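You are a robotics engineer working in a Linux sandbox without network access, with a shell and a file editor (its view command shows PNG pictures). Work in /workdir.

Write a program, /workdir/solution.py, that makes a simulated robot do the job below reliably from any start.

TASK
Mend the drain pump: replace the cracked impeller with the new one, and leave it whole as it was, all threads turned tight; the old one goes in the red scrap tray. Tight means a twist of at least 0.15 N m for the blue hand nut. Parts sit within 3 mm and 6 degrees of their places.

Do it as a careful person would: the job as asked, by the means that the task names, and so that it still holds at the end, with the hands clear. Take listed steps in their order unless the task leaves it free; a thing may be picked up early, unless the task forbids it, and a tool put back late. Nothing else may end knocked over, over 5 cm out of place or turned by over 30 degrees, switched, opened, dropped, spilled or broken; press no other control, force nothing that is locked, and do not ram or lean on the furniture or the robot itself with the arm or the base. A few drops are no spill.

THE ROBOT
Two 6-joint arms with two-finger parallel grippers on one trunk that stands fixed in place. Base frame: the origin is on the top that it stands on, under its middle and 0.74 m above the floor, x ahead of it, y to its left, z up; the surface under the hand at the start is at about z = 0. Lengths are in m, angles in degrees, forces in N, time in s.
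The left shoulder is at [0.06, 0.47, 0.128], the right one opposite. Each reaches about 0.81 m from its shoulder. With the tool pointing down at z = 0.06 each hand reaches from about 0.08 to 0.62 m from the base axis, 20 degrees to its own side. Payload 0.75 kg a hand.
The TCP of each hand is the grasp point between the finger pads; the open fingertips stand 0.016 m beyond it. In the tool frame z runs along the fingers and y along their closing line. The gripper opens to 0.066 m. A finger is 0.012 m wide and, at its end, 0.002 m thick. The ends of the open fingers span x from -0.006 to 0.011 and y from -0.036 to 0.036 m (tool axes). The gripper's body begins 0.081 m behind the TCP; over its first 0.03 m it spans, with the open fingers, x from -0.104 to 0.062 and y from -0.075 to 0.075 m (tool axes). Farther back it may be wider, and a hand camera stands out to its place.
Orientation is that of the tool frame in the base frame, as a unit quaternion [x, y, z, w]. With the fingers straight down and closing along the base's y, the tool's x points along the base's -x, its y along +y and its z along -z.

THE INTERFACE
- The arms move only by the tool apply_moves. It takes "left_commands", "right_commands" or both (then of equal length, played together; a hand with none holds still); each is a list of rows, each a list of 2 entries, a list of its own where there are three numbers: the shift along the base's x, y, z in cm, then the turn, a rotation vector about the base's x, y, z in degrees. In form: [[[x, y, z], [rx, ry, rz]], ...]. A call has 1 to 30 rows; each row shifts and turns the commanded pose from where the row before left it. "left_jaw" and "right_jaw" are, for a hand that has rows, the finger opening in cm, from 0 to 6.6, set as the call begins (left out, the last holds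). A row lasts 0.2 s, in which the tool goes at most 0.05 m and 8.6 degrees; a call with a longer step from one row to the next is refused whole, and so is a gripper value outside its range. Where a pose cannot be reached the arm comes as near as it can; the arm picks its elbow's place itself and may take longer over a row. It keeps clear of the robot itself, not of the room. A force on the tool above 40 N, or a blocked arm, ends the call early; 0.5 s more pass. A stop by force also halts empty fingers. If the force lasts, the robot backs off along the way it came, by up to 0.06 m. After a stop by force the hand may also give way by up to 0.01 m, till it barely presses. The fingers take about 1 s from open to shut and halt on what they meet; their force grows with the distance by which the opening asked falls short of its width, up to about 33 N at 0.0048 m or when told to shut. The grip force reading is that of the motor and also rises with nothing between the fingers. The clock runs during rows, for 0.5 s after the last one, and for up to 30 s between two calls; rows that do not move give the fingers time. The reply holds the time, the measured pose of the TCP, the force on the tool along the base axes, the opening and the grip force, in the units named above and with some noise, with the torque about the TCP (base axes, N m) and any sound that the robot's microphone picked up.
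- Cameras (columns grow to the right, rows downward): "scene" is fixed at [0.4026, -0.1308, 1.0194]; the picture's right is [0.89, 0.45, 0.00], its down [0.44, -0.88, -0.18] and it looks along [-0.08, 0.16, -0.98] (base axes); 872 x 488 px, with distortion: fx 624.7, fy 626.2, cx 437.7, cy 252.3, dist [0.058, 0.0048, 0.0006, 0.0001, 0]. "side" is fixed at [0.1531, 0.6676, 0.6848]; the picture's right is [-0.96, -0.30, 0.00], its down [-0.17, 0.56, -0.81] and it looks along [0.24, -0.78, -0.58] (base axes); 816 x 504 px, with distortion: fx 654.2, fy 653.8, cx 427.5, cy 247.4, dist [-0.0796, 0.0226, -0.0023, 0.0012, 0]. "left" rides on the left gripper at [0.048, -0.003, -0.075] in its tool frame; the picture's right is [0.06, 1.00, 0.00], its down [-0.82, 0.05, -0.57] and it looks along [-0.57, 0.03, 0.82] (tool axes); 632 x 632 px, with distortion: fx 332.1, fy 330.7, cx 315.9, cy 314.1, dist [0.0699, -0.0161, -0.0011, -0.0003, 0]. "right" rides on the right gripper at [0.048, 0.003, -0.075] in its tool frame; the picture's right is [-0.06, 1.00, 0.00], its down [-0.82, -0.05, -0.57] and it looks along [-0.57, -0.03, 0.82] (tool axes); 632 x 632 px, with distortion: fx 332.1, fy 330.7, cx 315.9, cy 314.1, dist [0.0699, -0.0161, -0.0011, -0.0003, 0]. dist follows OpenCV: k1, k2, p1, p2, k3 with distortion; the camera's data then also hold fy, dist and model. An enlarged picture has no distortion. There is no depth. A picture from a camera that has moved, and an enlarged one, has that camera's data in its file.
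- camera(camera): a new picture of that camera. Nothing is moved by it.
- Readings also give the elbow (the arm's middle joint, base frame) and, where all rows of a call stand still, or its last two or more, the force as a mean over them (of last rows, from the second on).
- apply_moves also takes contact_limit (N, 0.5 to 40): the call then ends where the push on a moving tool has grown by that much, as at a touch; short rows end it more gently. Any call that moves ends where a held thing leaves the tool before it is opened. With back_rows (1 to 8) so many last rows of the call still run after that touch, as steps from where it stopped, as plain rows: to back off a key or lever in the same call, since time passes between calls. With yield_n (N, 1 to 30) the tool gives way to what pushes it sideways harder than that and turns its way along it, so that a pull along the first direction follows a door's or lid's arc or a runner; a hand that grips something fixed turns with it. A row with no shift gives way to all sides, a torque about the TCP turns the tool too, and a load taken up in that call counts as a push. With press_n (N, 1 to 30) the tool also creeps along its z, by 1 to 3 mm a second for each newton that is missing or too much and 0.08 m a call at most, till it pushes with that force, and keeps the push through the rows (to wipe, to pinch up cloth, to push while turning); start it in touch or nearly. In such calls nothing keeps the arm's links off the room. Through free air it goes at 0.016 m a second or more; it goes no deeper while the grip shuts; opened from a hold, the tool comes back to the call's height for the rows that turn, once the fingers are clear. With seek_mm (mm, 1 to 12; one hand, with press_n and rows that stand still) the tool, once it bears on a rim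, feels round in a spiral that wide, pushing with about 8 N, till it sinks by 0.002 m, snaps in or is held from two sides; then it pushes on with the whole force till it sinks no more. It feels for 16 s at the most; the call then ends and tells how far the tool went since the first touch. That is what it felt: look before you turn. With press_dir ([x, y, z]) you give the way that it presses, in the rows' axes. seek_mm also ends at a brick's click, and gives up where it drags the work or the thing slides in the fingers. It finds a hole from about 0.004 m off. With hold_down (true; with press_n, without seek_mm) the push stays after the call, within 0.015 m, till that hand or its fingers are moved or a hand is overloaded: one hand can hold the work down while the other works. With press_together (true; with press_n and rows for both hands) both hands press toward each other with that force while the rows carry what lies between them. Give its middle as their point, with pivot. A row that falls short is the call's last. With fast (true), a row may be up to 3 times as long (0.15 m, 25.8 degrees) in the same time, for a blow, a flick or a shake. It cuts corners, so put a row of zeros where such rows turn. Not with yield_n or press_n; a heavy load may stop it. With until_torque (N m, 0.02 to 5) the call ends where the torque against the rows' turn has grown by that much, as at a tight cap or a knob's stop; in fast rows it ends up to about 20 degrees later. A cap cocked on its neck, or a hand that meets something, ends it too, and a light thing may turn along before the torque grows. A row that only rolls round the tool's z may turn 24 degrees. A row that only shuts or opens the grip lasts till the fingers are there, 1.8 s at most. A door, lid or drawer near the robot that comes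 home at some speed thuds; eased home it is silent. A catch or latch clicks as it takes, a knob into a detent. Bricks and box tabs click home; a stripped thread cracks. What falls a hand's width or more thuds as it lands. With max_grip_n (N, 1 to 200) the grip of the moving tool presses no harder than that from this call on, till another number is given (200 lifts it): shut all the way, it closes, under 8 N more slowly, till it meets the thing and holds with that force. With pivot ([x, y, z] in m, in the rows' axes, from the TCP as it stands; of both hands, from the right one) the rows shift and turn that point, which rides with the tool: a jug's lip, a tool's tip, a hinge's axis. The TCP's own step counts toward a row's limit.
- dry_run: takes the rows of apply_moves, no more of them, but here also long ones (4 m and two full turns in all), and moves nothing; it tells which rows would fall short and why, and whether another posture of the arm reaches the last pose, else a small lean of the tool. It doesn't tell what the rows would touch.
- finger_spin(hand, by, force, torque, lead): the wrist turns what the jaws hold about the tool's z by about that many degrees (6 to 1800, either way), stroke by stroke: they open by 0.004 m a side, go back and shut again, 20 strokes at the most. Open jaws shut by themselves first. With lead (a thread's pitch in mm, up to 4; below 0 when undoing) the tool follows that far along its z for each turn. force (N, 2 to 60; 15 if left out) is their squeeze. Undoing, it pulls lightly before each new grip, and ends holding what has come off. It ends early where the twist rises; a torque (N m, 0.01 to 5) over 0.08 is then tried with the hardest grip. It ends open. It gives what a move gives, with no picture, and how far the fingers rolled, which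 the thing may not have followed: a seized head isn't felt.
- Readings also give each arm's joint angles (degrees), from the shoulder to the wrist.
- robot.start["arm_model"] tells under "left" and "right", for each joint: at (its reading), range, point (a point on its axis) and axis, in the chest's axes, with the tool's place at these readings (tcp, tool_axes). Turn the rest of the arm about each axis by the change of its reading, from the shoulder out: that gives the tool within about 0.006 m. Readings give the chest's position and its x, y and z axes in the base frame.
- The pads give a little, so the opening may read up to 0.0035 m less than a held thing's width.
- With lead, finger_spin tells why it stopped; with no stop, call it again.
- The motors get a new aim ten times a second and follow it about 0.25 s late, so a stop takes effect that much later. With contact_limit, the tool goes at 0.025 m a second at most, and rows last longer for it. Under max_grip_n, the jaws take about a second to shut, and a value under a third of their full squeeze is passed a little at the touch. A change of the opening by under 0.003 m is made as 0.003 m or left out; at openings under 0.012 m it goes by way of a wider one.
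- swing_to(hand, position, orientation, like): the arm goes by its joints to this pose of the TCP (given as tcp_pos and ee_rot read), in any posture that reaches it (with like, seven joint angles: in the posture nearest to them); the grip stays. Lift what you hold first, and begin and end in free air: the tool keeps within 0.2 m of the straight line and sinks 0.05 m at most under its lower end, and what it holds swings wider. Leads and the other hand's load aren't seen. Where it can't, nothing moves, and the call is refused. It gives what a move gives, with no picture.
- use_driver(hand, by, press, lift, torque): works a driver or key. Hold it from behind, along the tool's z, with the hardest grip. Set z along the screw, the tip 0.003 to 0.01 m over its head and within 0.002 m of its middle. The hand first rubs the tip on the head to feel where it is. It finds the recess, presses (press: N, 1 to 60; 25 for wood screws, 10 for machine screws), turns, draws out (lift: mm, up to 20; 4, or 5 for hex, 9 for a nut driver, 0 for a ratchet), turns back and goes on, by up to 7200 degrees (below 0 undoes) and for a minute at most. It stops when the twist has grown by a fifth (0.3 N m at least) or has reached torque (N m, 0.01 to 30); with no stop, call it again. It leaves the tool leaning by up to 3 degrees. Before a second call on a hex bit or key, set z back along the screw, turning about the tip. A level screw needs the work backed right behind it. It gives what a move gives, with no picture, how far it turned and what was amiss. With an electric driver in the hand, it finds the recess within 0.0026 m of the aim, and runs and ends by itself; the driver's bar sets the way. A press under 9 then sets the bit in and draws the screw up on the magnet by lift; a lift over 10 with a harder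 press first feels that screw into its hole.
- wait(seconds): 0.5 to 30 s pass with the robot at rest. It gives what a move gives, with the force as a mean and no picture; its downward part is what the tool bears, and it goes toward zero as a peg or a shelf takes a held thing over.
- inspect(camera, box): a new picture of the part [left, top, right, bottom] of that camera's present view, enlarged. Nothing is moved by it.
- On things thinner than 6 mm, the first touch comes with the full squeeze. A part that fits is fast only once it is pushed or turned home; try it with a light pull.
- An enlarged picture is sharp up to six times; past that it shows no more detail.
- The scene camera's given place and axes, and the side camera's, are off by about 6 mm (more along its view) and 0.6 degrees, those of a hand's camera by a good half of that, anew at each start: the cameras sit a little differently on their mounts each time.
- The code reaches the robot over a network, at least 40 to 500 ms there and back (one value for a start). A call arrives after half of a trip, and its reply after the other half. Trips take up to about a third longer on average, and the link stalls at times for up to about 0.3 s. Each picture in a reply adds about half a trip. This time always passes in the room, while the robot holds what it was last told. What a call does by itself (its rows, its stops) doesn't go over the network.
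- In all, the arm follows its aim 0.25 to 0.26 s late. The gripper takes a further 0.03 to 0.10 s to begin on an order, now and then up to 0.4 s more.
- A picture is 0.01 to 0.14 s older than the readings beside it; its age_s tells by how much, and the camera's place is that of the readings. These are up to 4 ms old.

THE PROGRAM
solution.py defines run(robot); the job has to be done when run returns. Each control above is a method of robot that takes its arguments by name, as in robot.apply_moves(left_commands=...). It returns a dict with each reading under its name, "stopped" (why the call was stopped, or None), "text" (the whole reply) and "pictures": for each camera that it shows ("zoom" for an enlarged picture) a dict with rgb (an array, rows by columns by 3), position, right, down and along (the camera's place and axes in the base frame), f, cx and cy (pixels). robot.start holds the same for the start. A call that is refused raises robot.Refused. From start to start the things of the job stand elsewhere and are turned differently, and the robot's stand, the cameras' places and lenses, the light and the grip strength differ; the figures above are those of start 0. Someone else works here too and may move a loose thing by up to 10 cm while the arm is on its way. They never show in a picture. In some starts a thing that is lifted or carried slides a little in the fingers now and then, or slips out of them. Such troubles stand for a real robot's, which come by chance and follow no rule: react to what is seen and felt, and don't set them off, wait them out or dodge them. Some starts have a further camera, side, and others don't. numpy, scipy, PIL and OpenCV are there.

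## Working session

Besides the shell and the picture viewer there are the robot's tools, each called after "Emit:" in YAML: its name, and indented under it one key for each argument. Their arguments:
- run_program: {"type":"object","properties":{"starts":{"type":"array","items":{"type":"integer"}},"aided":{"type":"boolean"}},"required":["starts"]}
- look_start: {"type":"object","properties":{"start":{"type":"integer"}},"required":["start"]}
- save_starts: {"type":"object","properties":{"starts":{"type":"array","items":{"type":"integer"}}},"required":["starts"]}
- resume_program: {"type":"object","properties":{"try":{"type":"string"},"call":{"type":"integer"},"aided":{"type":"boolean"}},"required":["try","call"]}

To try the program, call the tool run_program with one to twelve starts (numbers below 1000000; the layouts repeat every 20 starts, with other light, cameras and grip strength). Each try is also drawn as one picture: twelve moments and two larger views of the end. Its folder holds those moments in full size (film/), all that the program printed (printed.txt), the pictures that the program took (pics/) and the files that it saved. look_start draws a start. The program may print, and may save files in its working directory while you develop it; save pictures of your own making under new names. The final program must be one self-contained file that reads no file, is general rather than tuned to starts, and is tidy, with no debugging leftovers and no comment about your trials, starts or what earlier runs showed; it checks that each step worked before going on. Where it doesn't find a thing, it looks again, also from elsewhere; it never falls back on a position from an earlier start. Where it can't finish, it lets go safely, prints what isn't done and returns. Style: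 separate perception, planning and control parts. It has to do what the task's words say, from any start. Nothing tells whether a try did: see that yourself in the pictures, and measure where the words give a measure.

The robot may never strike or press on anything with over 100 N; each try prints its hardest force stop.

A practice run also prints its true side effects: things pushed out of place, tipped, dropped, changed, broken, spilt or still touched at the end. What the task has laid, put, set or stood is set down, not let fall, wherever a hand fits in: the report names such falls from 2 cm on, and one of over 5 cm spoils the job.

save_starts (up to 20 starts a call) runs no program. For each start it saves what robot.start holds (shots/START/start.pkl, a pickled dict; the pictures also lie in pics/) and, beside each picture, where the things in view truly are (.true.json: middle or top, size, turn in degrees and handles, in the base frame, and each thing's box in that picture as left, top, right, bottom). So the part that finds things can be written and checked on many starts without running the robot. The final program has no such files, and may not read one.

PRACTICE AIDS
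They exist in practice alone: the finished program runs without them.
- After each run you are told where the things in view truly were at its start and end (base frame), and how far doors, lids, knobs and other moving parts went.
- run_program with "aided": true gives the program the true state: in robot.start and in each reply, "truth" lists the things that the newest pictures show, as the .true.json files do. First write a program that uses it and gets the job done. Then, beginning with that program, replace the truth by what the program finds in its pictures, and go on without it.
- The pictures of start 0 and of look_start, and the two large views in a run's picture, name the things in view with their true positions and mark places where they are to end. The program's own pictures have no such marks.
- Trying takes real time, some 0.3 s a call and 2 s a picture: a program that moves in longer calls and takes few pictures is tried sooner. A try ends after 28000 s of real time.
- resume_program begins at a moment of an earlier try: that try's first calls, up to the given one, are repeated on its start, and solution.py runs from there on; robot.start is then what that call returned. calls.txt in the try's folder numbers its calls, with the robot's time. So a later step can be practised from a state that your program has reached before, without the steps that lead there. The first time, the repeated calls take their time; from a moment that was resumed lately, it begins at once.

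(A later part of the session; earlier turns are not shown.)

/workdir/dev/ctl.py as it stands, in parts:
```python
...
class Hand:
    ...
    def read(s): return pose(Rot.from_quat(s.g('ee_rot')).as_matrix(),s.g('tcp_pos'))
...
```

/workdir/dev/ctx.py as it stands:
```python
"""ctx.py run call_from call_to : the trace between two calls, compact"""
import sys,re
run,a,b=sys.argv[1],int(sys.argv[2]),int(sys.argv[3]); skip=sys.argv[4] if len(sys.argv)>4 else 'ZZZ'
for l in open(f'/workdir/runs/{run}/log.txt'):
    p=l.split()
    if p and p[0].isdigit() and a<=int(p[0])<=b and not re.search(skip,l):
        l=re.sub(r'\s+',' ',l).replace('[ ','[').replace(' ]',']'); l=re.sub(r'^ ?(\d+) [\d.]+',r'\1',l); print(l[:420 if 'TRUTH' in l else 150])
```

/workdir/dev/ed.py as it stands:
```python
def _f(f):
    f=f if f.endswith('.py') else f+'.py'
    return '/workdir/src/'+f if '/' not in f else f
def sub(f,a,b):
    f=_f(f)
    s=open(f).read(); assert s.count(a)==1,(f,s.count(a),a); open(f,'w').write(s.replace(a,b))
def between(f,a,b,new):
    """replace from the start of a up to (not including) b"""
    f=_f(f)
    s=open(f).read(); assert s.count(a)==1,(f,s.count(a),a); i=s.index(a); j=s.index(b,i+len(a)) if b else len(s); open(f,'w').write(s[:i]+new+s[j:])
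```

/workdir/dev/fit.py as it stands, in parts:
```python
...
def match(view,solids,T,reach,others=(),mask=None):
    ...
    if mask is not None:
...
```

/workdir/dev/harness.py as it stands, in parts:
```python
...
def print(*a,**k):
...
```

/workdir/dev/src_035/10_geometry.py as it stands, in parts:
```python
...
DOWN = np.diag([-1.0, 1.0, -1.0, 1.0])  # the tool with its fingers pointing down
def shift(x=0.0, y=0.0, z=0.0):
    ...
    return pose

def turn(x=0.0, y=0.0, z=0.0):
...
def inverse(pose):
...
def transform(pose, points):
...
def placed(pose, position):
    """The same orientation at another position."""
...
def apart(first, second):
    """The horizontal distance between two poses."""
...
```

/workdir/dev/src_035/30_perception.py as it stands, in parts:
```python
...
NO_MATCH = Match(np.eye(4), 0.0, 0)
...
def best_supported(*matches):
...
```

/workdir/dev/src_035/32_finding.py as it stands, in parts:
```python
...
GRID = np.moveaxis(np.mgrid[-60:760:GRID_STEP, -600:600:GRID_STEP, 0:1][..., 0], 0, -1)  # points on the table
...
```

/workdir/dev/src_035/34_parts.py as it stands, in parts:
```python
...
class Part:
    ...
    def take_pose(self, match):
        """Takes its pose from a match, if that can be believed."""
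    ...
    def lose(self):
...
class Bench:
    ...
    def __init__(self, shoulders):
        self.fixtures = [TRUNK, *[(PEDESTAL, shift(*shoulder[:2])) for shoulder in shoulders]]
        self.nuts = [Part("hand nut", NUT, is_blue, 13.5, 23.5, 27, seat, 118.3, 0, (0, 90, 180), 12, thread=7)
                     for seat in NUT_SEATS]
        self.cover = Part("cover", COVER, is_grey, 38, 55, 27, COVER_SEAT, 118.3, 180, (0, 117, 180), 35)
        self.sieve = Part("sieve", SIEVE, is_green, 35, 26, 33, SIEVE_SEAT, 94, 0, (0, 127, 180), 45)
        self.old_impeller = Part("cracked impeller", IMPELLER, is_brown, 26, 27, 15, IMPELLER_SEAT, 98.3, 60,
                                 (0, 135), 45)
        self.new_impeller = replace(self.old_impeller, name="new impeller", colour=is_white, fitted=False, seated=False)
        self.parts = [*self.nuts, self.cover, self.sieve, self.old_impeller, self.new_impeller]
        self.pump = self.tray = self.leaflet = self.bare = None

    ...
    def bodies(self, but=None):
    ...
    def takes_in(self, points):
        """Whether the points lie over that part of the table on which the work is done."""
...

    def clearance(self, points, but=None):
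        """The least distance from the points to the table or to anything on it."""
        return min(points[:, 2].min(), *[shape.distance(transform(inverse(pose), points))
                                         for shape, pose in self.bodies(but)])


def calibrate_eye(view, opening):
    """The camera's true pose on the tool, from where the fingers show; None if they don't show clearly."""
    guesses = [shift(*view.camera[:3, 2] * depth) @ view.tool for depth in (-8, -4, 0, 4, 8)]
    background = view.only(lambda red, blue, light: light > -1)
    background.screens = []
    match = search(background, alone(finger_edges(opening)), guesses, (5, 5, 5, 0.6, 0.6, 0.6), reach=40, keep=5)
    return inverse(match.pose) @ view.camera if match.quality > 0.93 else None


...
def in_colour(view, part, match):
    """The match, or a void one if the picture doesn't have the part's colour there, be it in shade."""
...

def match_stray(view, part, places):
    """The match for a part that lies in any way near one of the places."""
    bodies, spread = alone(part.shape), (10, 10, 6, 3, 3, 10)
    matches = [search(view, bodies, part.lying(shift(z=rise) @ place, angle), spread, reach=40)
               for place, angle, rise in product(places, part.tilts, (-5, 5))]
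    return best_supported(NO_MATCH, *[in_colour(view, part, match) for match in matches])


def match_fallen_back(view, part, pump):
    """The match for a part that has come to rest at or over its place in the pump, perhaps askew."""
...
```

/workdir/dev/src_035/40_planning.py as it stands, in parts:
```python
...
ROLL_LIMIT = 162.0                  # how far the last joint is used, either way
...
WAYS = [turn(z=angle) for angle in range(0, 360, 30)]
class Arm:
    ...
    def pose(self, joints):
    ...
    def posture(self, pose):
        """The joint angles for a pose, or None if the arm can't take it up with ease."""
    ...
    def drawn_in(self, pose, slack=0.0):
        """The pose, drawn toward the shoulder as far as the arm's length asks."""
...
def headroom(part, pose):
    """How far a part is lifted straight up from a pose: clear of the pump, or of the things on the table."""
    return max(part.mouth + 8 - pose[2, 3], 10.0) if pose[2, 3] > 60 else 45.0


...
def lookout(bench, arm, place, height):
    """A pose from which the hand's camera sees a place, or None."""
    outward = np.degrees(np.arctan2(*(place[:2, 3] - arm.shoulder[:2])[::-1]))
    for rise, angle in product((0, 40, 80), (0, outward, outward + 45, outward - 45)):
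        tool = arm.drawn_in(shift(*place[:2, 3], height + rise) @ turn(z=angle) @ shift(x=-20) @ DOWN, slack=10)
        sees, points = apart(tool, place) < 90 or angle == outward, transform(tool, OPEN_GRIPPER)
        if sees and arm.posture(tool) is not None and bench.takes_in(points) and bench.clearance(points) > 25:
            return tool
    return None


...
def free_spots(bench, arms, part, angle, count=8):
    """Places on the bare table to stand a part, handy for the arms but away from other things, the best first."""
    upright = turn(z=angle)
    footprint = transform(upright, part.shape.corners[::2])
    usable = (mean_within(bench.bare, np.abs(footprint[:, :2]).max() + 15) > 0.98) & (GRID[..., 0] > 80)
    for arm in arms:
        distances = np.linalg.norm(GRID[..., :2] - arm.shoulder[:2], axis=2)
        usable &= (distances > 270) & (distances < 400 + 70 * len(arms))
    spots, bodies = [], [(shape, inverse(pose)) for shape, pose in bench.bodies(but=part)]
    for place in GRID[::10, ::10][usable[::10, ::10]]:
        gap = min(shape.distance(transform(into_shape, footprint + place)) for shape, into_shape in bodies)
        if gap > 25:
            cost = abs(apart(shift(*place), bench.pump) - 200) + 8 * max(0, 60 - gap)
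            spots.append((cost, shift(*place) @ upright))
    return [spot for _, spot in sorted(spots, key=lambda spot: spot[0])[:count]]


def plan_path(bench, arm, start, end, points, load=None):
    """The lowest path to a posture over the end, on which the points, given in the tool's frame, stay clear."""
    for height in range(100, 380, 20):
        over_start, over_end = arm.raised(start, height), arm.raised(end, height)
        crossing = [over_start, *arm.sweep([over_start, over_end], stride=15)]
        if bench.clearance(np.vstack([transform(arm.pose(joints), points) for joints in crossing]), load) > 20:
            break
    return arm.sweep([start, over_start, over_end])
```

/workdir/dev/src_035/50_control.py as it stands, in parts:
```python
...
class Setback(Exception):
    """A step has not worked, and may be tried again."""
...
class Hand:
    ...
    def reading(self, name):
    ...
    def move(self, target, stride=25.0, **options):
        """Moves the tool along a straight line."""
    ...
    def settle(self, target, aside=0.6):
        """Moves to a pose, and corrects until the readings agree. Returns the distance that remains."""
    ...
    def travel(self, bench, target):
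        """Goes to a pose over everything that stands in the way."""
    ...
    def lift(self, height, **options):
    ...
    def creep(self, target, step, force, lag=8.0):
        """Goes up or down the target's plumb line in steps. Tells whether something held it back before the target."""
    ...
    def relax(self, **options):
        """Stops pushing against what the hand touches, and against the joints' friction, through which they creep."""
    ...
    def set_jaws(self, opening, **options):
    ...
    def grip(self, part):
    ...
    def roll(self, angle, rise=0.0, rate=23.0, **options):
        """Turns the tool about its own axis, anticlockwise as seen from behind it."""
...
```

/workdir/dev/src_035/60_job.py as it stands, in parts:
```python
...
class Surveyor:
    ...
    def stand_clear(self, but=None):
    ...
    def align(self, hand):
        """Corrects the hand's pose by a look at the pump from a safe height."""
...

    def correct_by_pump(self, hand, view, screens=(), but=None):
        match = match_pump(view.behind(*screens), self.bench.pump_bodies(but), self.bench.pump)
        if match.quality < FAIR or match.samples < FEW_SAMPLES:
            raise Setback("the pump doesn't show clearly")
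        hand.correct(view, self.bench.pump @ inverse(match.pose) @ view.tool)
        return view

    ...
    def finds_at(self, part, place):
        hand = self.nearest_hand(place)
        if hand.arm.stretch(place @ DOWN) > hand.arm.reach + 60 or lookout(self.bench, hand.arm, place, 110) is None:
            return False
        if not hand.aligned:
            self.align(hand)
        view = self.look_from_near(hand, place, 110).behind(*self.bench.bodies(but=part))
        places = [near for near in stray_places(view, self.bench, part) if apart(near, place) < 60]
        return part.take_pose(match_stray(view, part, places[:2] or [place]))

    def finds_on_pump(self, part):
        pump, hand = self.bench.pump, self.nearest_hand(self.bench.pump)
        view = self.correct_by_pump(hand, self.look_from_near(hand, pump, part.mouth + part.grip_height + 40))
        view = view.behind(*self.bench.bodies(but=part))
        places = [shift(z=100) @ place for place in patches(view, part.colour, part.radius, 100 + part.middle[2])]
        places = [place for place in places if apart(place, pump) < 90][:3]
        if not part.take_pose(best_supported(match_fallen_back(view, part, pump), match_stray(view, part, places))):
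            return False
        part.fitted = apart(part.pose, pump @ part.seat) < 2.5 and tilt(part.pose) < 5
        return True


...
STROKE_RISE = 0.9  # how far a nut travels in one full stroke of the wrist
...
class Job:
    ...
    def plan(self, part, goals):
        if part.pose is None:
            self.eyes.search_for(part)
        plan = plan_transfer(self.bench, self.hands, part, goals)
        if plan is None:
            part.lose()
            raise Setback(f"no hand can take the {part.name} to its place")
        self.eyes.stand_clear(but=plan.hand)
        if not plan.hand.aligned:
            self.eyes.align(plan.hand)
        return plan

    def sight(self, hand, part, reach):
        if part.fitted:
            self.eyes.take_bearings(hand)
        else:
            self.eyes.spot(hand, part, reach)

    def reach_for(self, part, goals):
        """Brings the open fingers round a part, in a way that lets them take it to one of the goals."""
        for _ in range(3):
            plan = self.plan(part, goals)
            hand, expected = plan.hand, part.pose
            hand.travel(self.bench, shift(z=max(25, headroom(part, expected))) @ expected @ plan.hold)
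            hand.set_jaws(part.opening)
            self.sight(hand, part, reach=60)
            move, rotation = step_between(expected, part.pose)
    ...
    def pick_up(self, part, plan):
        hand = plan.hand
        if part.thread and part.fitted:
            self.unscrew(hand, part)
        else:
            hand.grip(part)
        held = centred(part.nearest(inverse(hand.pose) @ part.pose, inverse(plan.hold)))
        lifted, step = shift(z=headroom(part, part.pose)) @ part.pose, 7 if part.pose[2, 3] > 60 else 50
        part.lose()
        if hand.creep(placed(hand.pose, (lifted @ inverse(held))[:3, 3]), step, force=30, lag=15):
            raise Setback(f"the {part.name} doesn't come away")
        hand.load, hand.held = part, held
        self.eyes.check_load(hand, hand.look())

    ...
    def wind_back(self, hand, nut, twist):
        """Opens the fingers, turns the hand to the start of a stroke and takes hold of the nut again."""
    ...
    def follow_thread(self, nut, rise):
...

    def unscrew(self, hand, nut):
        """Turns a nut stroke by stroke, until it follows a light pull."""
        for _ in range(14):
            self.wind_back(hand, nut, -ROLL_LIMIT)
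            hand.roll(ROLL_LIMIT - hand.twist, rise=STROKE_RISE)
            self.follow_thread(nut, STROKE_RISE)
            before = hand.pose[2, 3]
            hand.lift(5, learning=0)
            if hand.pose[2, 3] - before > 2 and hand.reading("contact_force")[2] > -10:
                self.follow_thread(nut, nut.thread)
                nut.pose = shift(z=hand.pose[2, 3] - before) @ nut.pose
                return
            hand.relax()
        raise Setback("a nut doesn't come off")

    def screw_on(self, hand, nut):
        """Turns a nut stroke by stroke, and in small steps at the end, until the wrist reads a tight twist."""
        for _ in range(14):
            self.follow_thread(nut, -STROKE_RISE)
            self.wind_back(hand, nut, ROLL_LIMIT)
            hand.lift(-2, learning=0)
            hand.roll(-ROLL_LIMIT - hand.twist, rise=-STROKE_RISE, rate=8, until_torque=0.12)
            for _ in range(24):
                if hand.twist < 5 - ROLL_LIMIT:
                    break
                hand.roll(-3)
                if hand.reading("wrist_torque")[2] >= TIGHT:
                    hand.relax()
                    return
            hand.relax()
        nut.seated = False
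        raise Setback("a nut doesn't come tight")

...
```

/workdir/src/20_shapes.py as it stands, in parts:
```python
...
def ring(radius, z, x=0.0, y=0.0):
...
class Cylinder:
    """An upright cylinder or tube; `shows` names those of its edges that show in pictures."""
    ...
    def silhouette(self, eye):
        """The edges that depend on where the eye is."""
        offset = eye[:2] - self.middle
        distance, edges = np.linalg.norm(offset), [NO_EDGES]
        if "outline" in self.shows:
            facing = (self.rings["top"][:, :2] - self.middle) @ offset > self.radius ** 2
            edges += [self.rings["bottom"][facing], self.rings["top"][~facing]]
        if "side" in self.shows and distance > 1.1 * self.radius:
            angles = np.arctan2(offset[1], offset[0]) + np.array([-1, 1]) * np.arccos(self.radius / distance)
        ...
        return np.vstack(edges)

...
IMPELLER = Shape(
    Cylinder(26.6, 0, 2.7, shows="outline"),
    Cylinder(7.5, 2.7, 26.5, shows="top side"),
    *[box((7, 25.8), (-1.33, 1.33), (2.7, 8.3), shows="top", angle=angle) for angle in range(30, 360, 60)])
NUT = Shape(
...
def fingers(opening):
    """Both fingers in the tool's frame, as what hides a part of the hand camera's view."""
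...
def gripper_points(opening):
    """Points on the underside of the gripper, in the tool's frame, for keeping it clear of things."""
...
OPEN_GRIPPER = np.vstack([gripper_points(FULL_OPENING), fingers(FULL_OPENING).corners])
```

View /workdir/v/m.png

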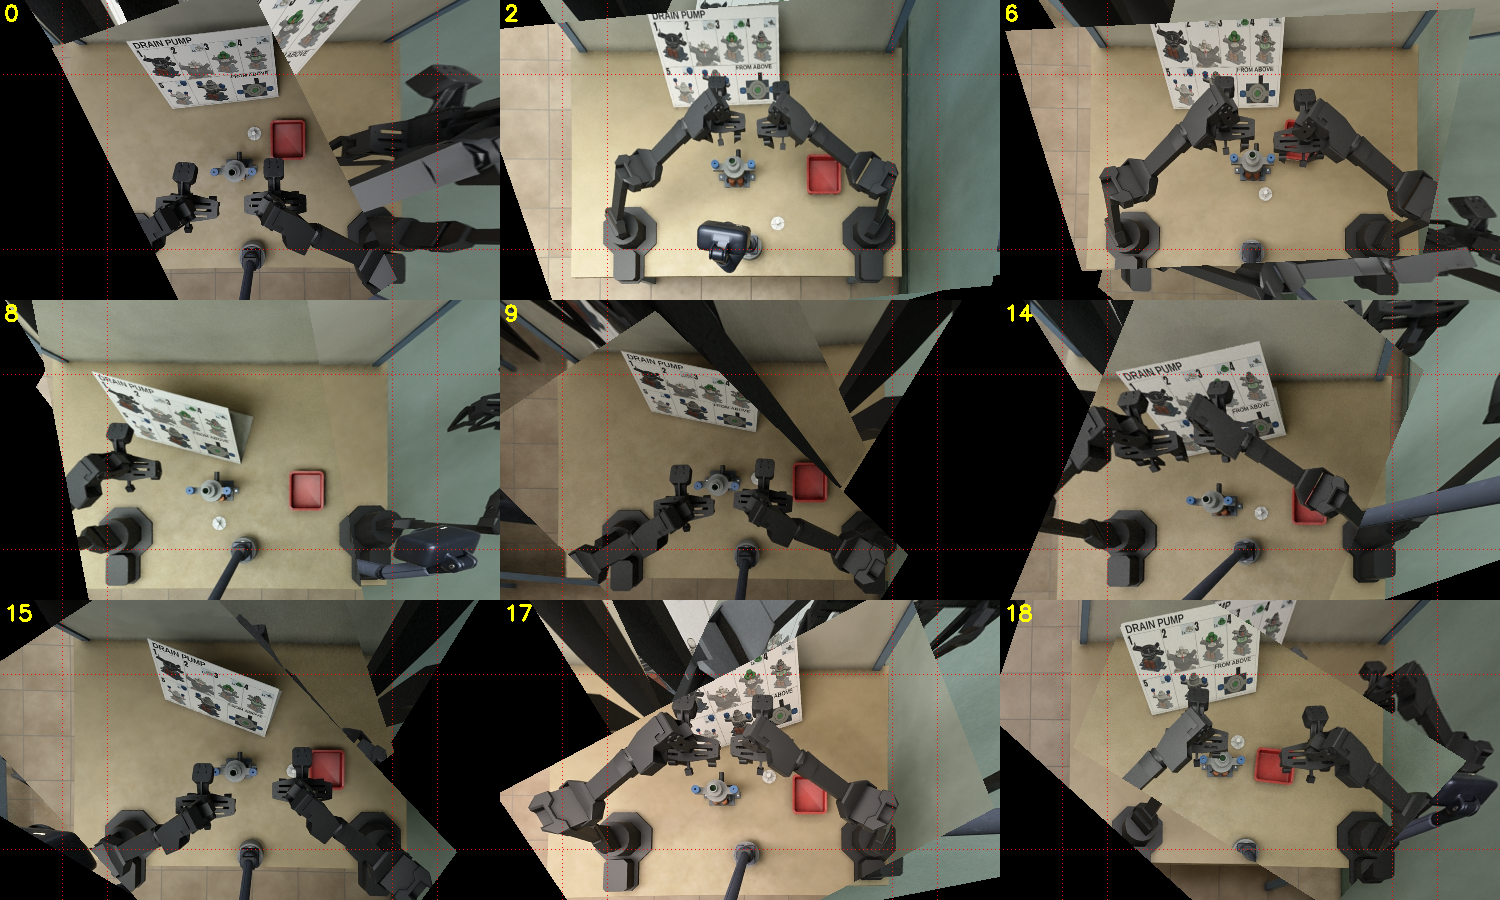

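```bash
cd /workdir && python3 dev/ctx.py 036_start97 100 138 'settle|step miss|look_from' | cut -c1-130 | head -50; echo ...;  python3 dev/ctx.py 036_start97 195 202 'look_from' | cut -c1-150;  echo ...; python3 dev/ctx.py 036_start97 262 274 'look_from|search#' | cut -c1-200
```

```text
104 travel left [289.9 470.1 300.] lean[0. 0.] yaw0 miss [1.3 0.8 -2.6] bias [0. -0.5 -0.3 -0. 0.1 -0.] 
104 > take_off hand nut 
104 > take_stock 
107 > search_for hand nut 
108 > finds_at hand nut 
108 > finds_on_pump hand nut 
110 travel left [210.2 98.6 221.8] lean[0. 0.] yaw0 miss [-0.1 -1.5 -0.] bias [0.1 -0.9 -0.9 -0. 0. -0.] 
111 search#13 PUMP 5 q=0.89 n=1051 d [-0.4 0.5 0.7] [0. 0.1 0.5] at [229.8 99.1 0.7] 
111 corr [-0.2 -0.1 -2.7] [-0.1 0.8 -0.] 1.0 at [210.2 97. 221.1] lean[0.5 -0.1] yaw-0 
111 search#14 NUT 1 q=0.45 n=122 d [0.5 -11.4 -5.9] [-8.4 -15.1 -0.5] at [230.2 153.2 94.1] 
111 search#15 NUT 1 q=0.00 n=0 d [0. 0. 0.] [0. 0. 0.] at [234. 30. 95.] 
111 search#16 NUT 1 q=0.00 n=0 d [0. 0. 0.] [0. 0. 0.] at [234. 30. 105.] 
111 search#17 NUT 1 q=0.14 n=72 d [31.3 -5.7 4.7] [0.2 0. -146.3] at [252.2 24.3 113.7] 
111 search#18 NUT 1 q=0.51 n=28 d [7.2 7. 4.4] [-0. -0.2 -13.5] at [228.1 37. 123.3] 
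111 search#19 NUT 1 q=0.00 n=0 d [0. 0. 0.] [0. 0. 0.] at [234. 30. 121.2] 
111 search#20 NUT 1 q=0.67 n=38 d [-7.1 0.7 -4.6] [0.5 -3.6 -3.5] at [226.9 30.7 126.6] 
112 > finds_at hand nut 
114 travel left [170. 170. 300.] lean[0. 0.] yaw0 miss [0.1 -0.2 -1.6] bias [-0.1 -0.6 -0.5 0.1 0.3 0.] 
117 travel left [300. 230. 300.] lean[0. 0.] yaw-90 miss [-1.1 0.1 3.3] bias [0. -1. -0.4 0.1 -0.2 -0.1] 
118 > finds_at hand nut 
118 > finds_at hand nut 
120 travel left [242. 142. 190.] lean[0. 0.] yaw0 miss [0.1 -0.6 -0.2] bias [0. -1.2 -0.2 0.1 -0.2 0.2] 
121 search#21 NUT 1 q=0.34 n=28 d [0.1 3.5 1.8] [-0.2 -0.2 0.] at [262.1 145.5 -3.2] 
121 search#22 NUT 1 q=0.00 n=0 d [0. 0. 0.] [0. 0. 0.] at [262. 142. 5.] 
121 search#23 NUT 1 q=0.00 n=0 d [0. 0. 0.] [0. 0. 0.] at [248.9 142. 8.9] 
121 search#24 NUT 1 q=0.00 n=0 d [0. 0. 0.] [0. 0. 0.] at [248.9 142. 18.9] 
121 search#25 NUT 1 q=0.00 n=0 d [0. 0. 0.] [0. 0. 0.] at [262. 142. 21.2] 
121 search#26 NUT 1 q=0.00 n=0 d [0. 0. 0.] [0. 0. 0.] at [262. 142. 31.2] 
123 travel left [300. 150. 300.] lean[0. 0.] yaw170 miss [0.6 -0. -0.2] bias [0. -1.1 -0.5 0. -0.1 -0.] 
124 > finds_at hand nut 
124 > finds_at hand nut 
126 travel left [246. 130. 190.] lean[0. 0.] yaw0 miss [-0.2 -0.7 -1.1] bias [0.1 -1. -0.3 0.1 0.1 0.2] 
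127 search#27 NUT 1 q=0.00 n=0 d [0. 0. 0.] [0. 0. 0.] at [266. 130. -5.] 
127 search#28 NUT 1 q=0.00 n=0 d [0. 0. 0.] [0. 0. 0.] at [266. 130. 5.] 
127 search#29 NUT 1 q=0.00 n=0 d [0. 0. 0.] [0. 0. 0.] at [252.9 130. 8.9] 
127 search#30 NUT 1 q=0.00 n=0 d [0. 0. 0.] [0. 0. 0.] at [252.9 130. 18.9] 
127 search#31 NUT 1 q=0.00 n=0 d [0. 0. 0.] [0. 0. 0.] at [266. 130. 21.2] 
127 search#32 NUT 1 q=0.00 n=0 d [0. 0. 0.] [0. 0. 0.] at [266. 130. 31.2] 
129 travel left [289.9 470.1 300.] lean[0. 0.] yaw0 miss [1.3 0.9 -2.9] bias [-0.1 -0.6 -0.1 -0. -0.1 -0.] 
131 travel right [170. -170. 300.] lean[0. 0.] yaw0 miss [-1.7 -0.5 3.3] bias [0. -1. -0.2 0.1 -0.2 -0.2] 
134 travel right [300. -230. 300.] lean[0. 0.] yaw90 miss [-0.1 -1. 2.4] bias [0. -1. -0.3 0. -0.1 -0.1] 
137 travel right [300. -150. 300.] lean[0. 0.] yaw-170 miss [-0.5 -0. 1.6] bias [0. -1.2 -0.2 0. -0.1 -0.1] 
138 !! Setback: the hand nut is nowhere to be seen. 
...
195 travel left [289.9 470.1 300.] lean[0. 0.] yaw0 miss [2.5 1. -3.1] bias [0. -0.4 -0.2 -0. 0. -0.1] 
195 > align right w=66.1 
197 travel right [190.9 25.7 195.] lean[0. 0.] yaw0 miss [0.3 -0.1 -2.] bias [-0. -1.5 -0.5 0. 0.2 -0.1] 
198 search#61 PUMP 5 q=0.91 n=855 d [-0.3 0.2 0.7] [-0. 0.1 0.] at [229.9 98.8 0.7] 
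198 corr [-0.1 3.5 -0.3] [0.9 -2.2 0.] 1.0 at [191.2 25.4 192.3] lean[0. -0.4] yaw-0 
200 travel right [247.5 16.1 156.6] lean[-27.2 31.9] yaw-49 miss [-0. -0.5 2.] bias [-0. -1.3 -0.4 0.4 -0.1 -0.] 
202 search#62 NUT 1 q=0.42 n=122 d [-5. 9.5 2.4] [0.1 0.1 -3.9] at [225. 46.1 125.8] 
202 search#63 NUT 1 q=0.43 n=122 d [-4.9 9.5 10.4] [0.1 0.1 -4.] at [225.1 46.1 125.8] 
202 !! Setback: the hand nut isn't where it was. 
...
263 travel right [236. 25.8 151.9] lean[-28.9 37.1] yaw-47 miss [0.6 0.7 1.4] bias [-0.1 -1.4 -0.1 0.8 -0.1 -0.2] 
266 settle miss [1.2 0.1 0.4] [0.4 0.5 -0.3] 
268 settle miss [0.7 0. 1.5] [0.4 -0.4 -0.1] 
268 > pick_up hand nut 
271 step miss [0.3 0.4 -4.9] z 132.6 F [1.7 4.2 -7.5] 
272 step miss [0.1 0.4 -9.8] z 132.7 F [0.4 6.2 -13.2] 
273 > set_down right w=25.8 
274 STOP stopped in row 4 (right hand): the force on the tool passed its limit at 40 N (the readings are from after the stop); the commanded pose is n
274 !! Setback: the right hand was held up (stopped in row 4 (right hand): the force on the tool passed its limit at 40 N (the readings are from after
```

```bash
cd /workdir && python3 dev/ctx.py 036_start82 106 131 'look_from|travel' | cut -c1-190
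```

```text
106 TRUTH [('impeller', [97, -111, 14], 160.0, 0), ('ff sieve', [280, 50, 103], -90.0, 0), ('mp cover', [280, 50, 121], -90.0, 0), ('hand nut', [280, 116, 119], 8.0, 0), ('hand nut', [280, -
106 > free_hands 
111 > take_off hand nut 
111 > take_stock 
114 > search_for hand nut 
115 > finds_on_pump hand nut 
118 search#14 PUMP 5 q=0.82 n=1053 d [0. 1.6 0.9] [0.4 0.4 -1.] at [278.6 54.4 0.9] 
118 corr [-0.4 0.1 -3.5] [1.5 -2.8 0.] 1.0 at [257.1 51. 219.2] lean[0.4 -0.4] yaw1 
118 search#15 NUT 1 q=0.97 n=92 d [-0.3 -0.2 5.3] [-2. 1.5 2.1] at [278.7 118.6 105.3] 
118 search#16 NUT 1 q=0.00 n=0 d [0. 0. 0.] [0. 0. 0.] at [280. -16. 95.] 
118 search#17 NUT 1 q=0.00 n=0 d [0. 0. 0.] [0. 0. 0.] at [280. -16. 105.] 
118 search#18 NUT 1 q=0.50 n=57 d [12.5 19.6 -4.9] [1.1 1. -98.9] at [279.4 3.6 104.] 
118 search#19 NUT 1 q=0.53 n=95 d [-1.6 17.5 5.] [2.6 1.5 -45.7] at [265.3 1.5 123.9] 
118 search#20 NUT 1 q=0.00 n=0 d [0. 0. 0.] [0. 0. 0.] at [280. -16. 121.2] 
118 search#21 NUT 1 q=0.71 n=112 d [-2.7 3. 5.6] [0. -1.1 -3.4] at [277.3 -13. 136.8] 
118 search#22 NUT 1 q=0.95 n=94 d [-2.2 -4.3 7.1] [-2.1 1.8 1.3] at [279.8 119.7 102.1] 
118 search#23 NUT 1 q=0.97 n=92 d [-2.9 -4.9 -0.6] [-1.5 1.3 0.] at [279.1 119.1 104.4] 
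118 search#24 NUT 1 q=0.50 n=95 d [6.2 -10.5 -0.3] [0.3 -0.6 52.2] at [275.1 113.5 108.6] 
118 search#25 NUT 1 q=0.42 n=109 d [9.8 10.5 -4.5] [1. 1.2 -79.2] at [278.7 134.5 114.4] 
118 search#26 NUT 1 q=0.74 n=89 d [-2. -3.5 18.9] [-1.8 1.1 0.8] at [280. 120.5 140.1] 
118 search#27 NUT 1 q=0.76 n=89 d [-2.3 -3.8 9.9] [-2.5 1. 3.5] at [279.7 120.2 141.1] 
118 > fetch hand nut 
118 > reach_for hand nut 
118 plan ('left', '[278.7 118.6 128.8] lean[0. 0.] yaw0', '->', '[100. 140. 23.5] lean[0. 0.] yaw0', False) 
122 search#28 PUMP 6 q=0.88 n=554 d [-0.2 -2.1 0.6] [-0.4 -0.2 0.7] at [278.3 50.7 0.6] 
122 corr [1.1 1.1 -3.6] [2. -2.6 -0.] 1.7 at [280.4 120.5 151.8] lean[-0.3 0.8] yaw-1 
123 settle miss [1. 0.5 -0.6] [0.1 0.1 -0.1] 
125 search#29 PUMP 6 q=0.86 n=533 d [0.1 0.2 0.] [-0. -0.1 0.1] at [278.6 53. 0.] 
125 corr [1.3 0.9 -3.6] [2. -2.5 -0.] 1.9 at [278.8 118. 129.4] lean[-0.1 0.2] yaw-0 
125 settle miss [0.1 -0.6 0.6] [0.2 0.1 -0.2] 
125 > pick_up hand nut 
125 > unscrew left w=42.9 hand nut 
127 roll -220 [279.2 118.5 127.7] lean[-0.2 0.3] yaw141 F [0.5 0.1 -1.4] T [-0.07, -0.05, 0.01] w 42.9 
127 settle miss [0.5 -0.1 -1.1] [0.3 0.2 -0.] 
130 STOP stopped in row 8 (left hand): the force on the tool passed its limit at 59 N (the readings are from after the stop); the commanded pose is no
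130 !! Setback: the left hand was held up (stopped in row 8 (left hand): the force on the tool passed its limit at 59 N (the readings are from after t
131 TRUTH [('impeller', [97, -111, 14], 160.0, 0), ('ff sieve', [280, 50, 103], -90.0, 0), ('mp cover', [280, 50, 121], -90.0, 0), ('hand nut', [280, 116, 119], -15.0, 0), ('hand nut', [280,
131 > free_hands 
```

```bash
cd /workdir && cat > /tmp/p4.py <<'E'
from ed import *
# underside
sub('20_shapes','''            edges += [self.rings["bottom"][facing], self.rings["top"][~facing]]''','''            farther, nearer = ("bottom", "top") if eye[2] > self.bottom else ("top", "bottom")
            edges += [self.rings[farther][facing], self.rings[nearer][~facing]]''')
sub('20_shapes','''    Cylinder(26.6, 0, 2.7, shows="outline"),''','''    Cylinder(26.6, 0, 2.7, bore=4.6, shows="outline"),''')
sub('20_shapes','''for angle in range(30, 360, 60)])''','''for angle in range(30, 360, 60)],
    marks=ring(3.3, 1.3))''')
sub('34_parts','(0, 135), 45)','(0, 132), 45)')
# bench
between('34_parts','    def clearance(self, points, but=None):','def calibrate_eye','''    def gap(self, points, but=None):
        """The least distance from the points to anything on the table."""
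        return min(shape.distance(transform(inverse(pose), points)) for shape, pose in self.bodies(but))

    def clearance(self, points, but=None):
        return min(points[:, 2].min(), self.gap(points, but))

    def is_twin(self, part, pose):
        """Whether what was seen at a pose is the other part of the same shape."""
        twins = [twin for twin in self.parts if twin.shape is part.shape and twin is not part and twin.pose is not None]
        return any(np.linalg.norm((pose - twin.pose)[:3] @ (*part.middle, 1)) < 20 for twin in twins)


''')
sub('34_parts','''def match_stray(view, part, places):''','''def match_stray(view, bench, part, places):''')
sub('34_parts','''    return best_supported(NO_MATCH, *[in_colour(view, part, match) for match in matches])''','''    matches = [in_colour(view, part, match) for match in matches if not bench.is_twin(part, match.pose)]
    return best_supported(NO_MATCH, *matches)''')
sub('60_job','match_stray(view, part, places[:2] or [place])','match_stray(view, self.bench, part, places[:2] or [place])')
sub('60_job','''        if not part.take_pose(best_supported(match_fallen_back(view, part, pump), match_stray(view, part, places))):
''','''        match = best_supported(match_fallen_back(view, part, pump), match_stray(view, self.bench, part, places))
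        if not part.take_pose(match):
''')
# planning
sub('40_planning','pose[2, 3], 10.0) if','pose[2, 3], 10.0) if')
between('40_planning','''    for rise, angle in product((0, 40, 80), (0, outward''','''        if sees and''','''    for standoff, rise, angle in product((20, 70, 120), (0, 40, 80), (0, outward, outward + 45, outward - 45)):
        wish = shift(*place[:2, 3], height + rise) @ turn(z=angle) @ shift(x=-standoff) @ DOWN
        tool = arm.drawn_in(wish, slack=10)
        sees, points = apart(tool, wish) < 70 or angle == outward, transform(tool, OPEN_GRIPPER)
''')
between('40_planning','''    spots, bodies = [], [(shape''','''        if gap > 25:''','''    spots = []
    for place in GRID[::10, ::10][usable[::10, ::10]]:
        gap = bench.gap(footprint + place, but=part)
''')
sub('40_planning','''def plan_path(bench''','''def open_ways(bench, arms, part, length):
    """The directions in which a part can slide over the table by a length, those first that end in most room."""
    corners, ways = transform(part.pose, part.shape.corners), []
    for way in WAYS:
        gaps = [bench.gap(corners + run * way[:3, 0], but=part) for run in np.linspace(0, length, 7)]
        end = corners + length * way[:3, 0]
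        if min(gaps[1:]) > min(gaps[0] - 1, 10) and end[:, 0].min() > 20 and bench.takes_in(end):
            distance = min(np.linalg.norm(end.mean(0)[:2] - arm.shoulder[:2]) for arm in arms)
            ways.append((0.4 * abs(distance - 370) - min(gaps[-1], 120), way))
    return [way for _, way in sorted(ways, key=lambda way: way[0])]


def plan_nudge(bench, hands, part, length=80.0):
    """The hand, and the poses at the ends of a stroke, whose fingertips push a part to more room; or None."""
    corners, gripper = transform(part.pose, part.shape.corners), gripper_points(part.radius)
    whole = np.vstack([gripper, fingers(part.radius).corners])
    leans = [np.eye(4), *[turn(*lean * way[:3, 0]) for lean in (15, 30) for way in WAYS[::2]]]
    for way, lean, flip in product(open_ways(bench, [hand.arm for hand in hands], part, length), leans, (0, 180)):
        tool, ahead = lean @ way @ turn(z=flip) @ DOWN, way[:3, 0]
        tips = transform(tool, whole)[np.argsort(transform(tool, whole)[:, 2])[:4]]
        tool = shift(*corners.mean(0)[:2] - tips.mean(0)[:2], 8 - tips[:, 2].min()) @ tool
        clear = [run for run in range(0, 120, 5)
                 if part.shape.distance(transform(inverse(part.pose) @ shift(*-run * ahead) @ tool, whole)) > 10]
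        stroke = [shift(*(run - clear[0]) * ahead) @ tool for run in np.linspace(0, length + 10, 7)] if clear else []
        poses = [shift(z=rise) @ pose for pose in stroke for rise in (0, 60)]
        points = np.vstack([whole[:0], *[transform(pose, whole) for pose in poses]])
        if poses and bench.takes_in(points) and bench.clearance(points, but=part) > 6:
            for hand in hands:
                if all(hand.arm.posture(pose) is not None for pose in (*poses[:2], *poses[-2:])):
                    return hand, stroke[0], stroke[-1]
    return None


def plan_path(bench''')
# job
between('60_job','''        if plan is None:
            part.lose()''','''    def sight(''','''        if plan is None:
            if part.pose[2, 3] < 60:
                self.nudge(part)
            part.lose()
            raise Setback(f"no hand could take the {part.name} to its place from where it lay")
        self.eyes.make_ready(plan.hand)
        return plan

    def nudge(self, part):
        """Pushes a part a little way over the table, if there is room for that."""
        stroke = plan_nudge(self.bench, self.hands, part)
        if stroke is not None:
            hand, start, end = stroke
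            self.eyes.make_ready(hand)
            hand.travel(self.bench, shift(z=60) @ start)
            hand.set_jaws(part.radius)
            hand.settle(shift(z=60) @ start, aside=1.5)
            if not hand.creep(start, step=9, force=10, lag=12):
                hand.move(end, stride=5, learning=0)
            hand.lift(60)

''')
sub('60_job','''    def correct_by_pump(self''','''    def make_ready(self, hand):
        self.stand_clear(but=hand)
        if not hand.aligned:
            self.align(hand)

    def correct_by_pump(self''')
sub('60_job','''        if not hand.aligned:
            self.align(hand)
        view = self.look_from_near''','''        self.make_ready(hand)
        view = self.look_from_near''')
sub('60_job','''        if hand.creep(placed(hand.pose, (lifted @ inverse(held))[:3, 3]), step, force=30, lag=15):''','''        target = placed(hand.pose, (lifted @ inverse(held))[:3, 3])
        if hand.creep(target, step, force=30, lag=min(15, 0.8 * (target - hand.pose)[2, 3] + 1)):''')
between('60_job','''    def unscrew(self, hand, nut):''','''    def screw_on(''','''    def follows_pull(self, hand, nut):
        """Whether the nut in the fingers is off its thread."""
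        before = hand.pose[2, 3]
        hand.lift(5, learning=0)
        if hand.pose[2, 3] - before > 2 and hand.reading("contact_force")[2] > -10:
            self.follow_thread(nut, nut.thread)
            nut.pose = shift(z=hand.pose[2, 3] - before) @ nut.pose
            return True
        hand.relax()
        return False

    def unscrew(self, hand, nut):
        """Turns a nut stroke by stroke, until it follows a light pull."""
        if not nut.seated:
            hand.grip(nut)
            if self.follows_pull(hand, nut):
                return
        for _ in range(14):
            self.wind_back(hand, nut, -ROLL_LIMIT)
            hand.roll(ROLL_LIMIT - hand.twist, rise=STROKE_RISE)
            self.follow_thread(nut, STROKE_RISE)
            if self.follows_pull(hand, nut):
                return
        raise Setback("a nut doesn't come off")

''')
E
PYTHONPATH=dev python3 /tmp/p4.py && python3 - <<'E'
import re,glob
# how much does the hand trail while lifting out of the pump in normal runs?
import numpy as np
for f in sorted(glob.glob('/workdir/runs/034_*/log.txt')):
    out=[]
    for s in open(f).read().split('> pick_up')[1:]:
        s=re.split(r'> set_down|> insert|!!',s)[0]; nm=s.split()[0][:4]
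        s=s.split('roll ')[-1]
        m=[float(x.split()[2]) for x in re.findall(r'step miss \[([^\]]*)\]',s)]
        if len(m)>1: out.append(f'{nm}{np.round(m).astype(int).tolist()}'.replace(' ',''))
    print(f[-11:-8],' '.join(out))
E
```

```text
100 hand[0,-2,-3,-1] hand[2,0,0] cove[-2,-3,-3,0,1] siev[-4,-2,-5] crac[2,0,-2,-2,-3]
101 hand[-1,-2,-3,-3] hand[-2,0,1,3] cove[-4,-1,-3,-2,-2] siev[-4,-5] crac[-2,-3,-3,-2,-3]
102 hand[-1,-3,-3,-3] hand[2,-1,0] cove[-4,-3,-3,-3,-4] siev[-4,-4] crac[-2,-5,-7,-6,-5]
103 hand[0,0,0,1] hand[-2,-1,-2,-1] cove[-1,-1,-1,0,0] siev[-4,-4] crac[2,1,2,2,1]
104 hand[0,-2,1,1] hand[1,-2,0] cove[0,2,-1,-1,3] siev[2,0] crac[-2,0,-2,-2,-7]
105 hand[1,-1,0] hand[-1,-3,-2,-3] cove[-4,-4,-4,-4,-5] siev[-2,-3] crac[-1,0,-2,0,1]
106 hand[-1,-2,-1,-2] hand[0,1,0,0] cove[-3,-2,-5,-3,-4] siev[1,1] crac[2,0,2,2,3]
107 hand[0,0,-1,-1] hand[-2,-1,-2,-4] cove[-2,-2,-4,-4,-4] siev[-1,-1,-1] crac[-1,-4,-9,-7,-8]
108 hand[-1,0,0,0] hand[0,-2,-2,-2] cove[2,2,-3,2,1] siev[0,1] crac[-4,-3,-5,-6,-7]
109 hand[0,0,1] hand[1,2,-1] cove[-1,0,-1,-1,0] siev[0,0,-1] crac[0,-2,-4,0,-2]
110 hand[-2,-2,-2,-2] hand[-1,-2,1,0] cove[-1,-2,-3,-3,-3] siev[-1,-2,-1] crac[-3,-4,-2,-2,-5]
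111 hand[0,0,0,0] hand[-2,0,-2,-3] cove[-2,-1,-2,-2,-2] siev[-2,-2] crac[-2,-2,-3,-1,-1]
```

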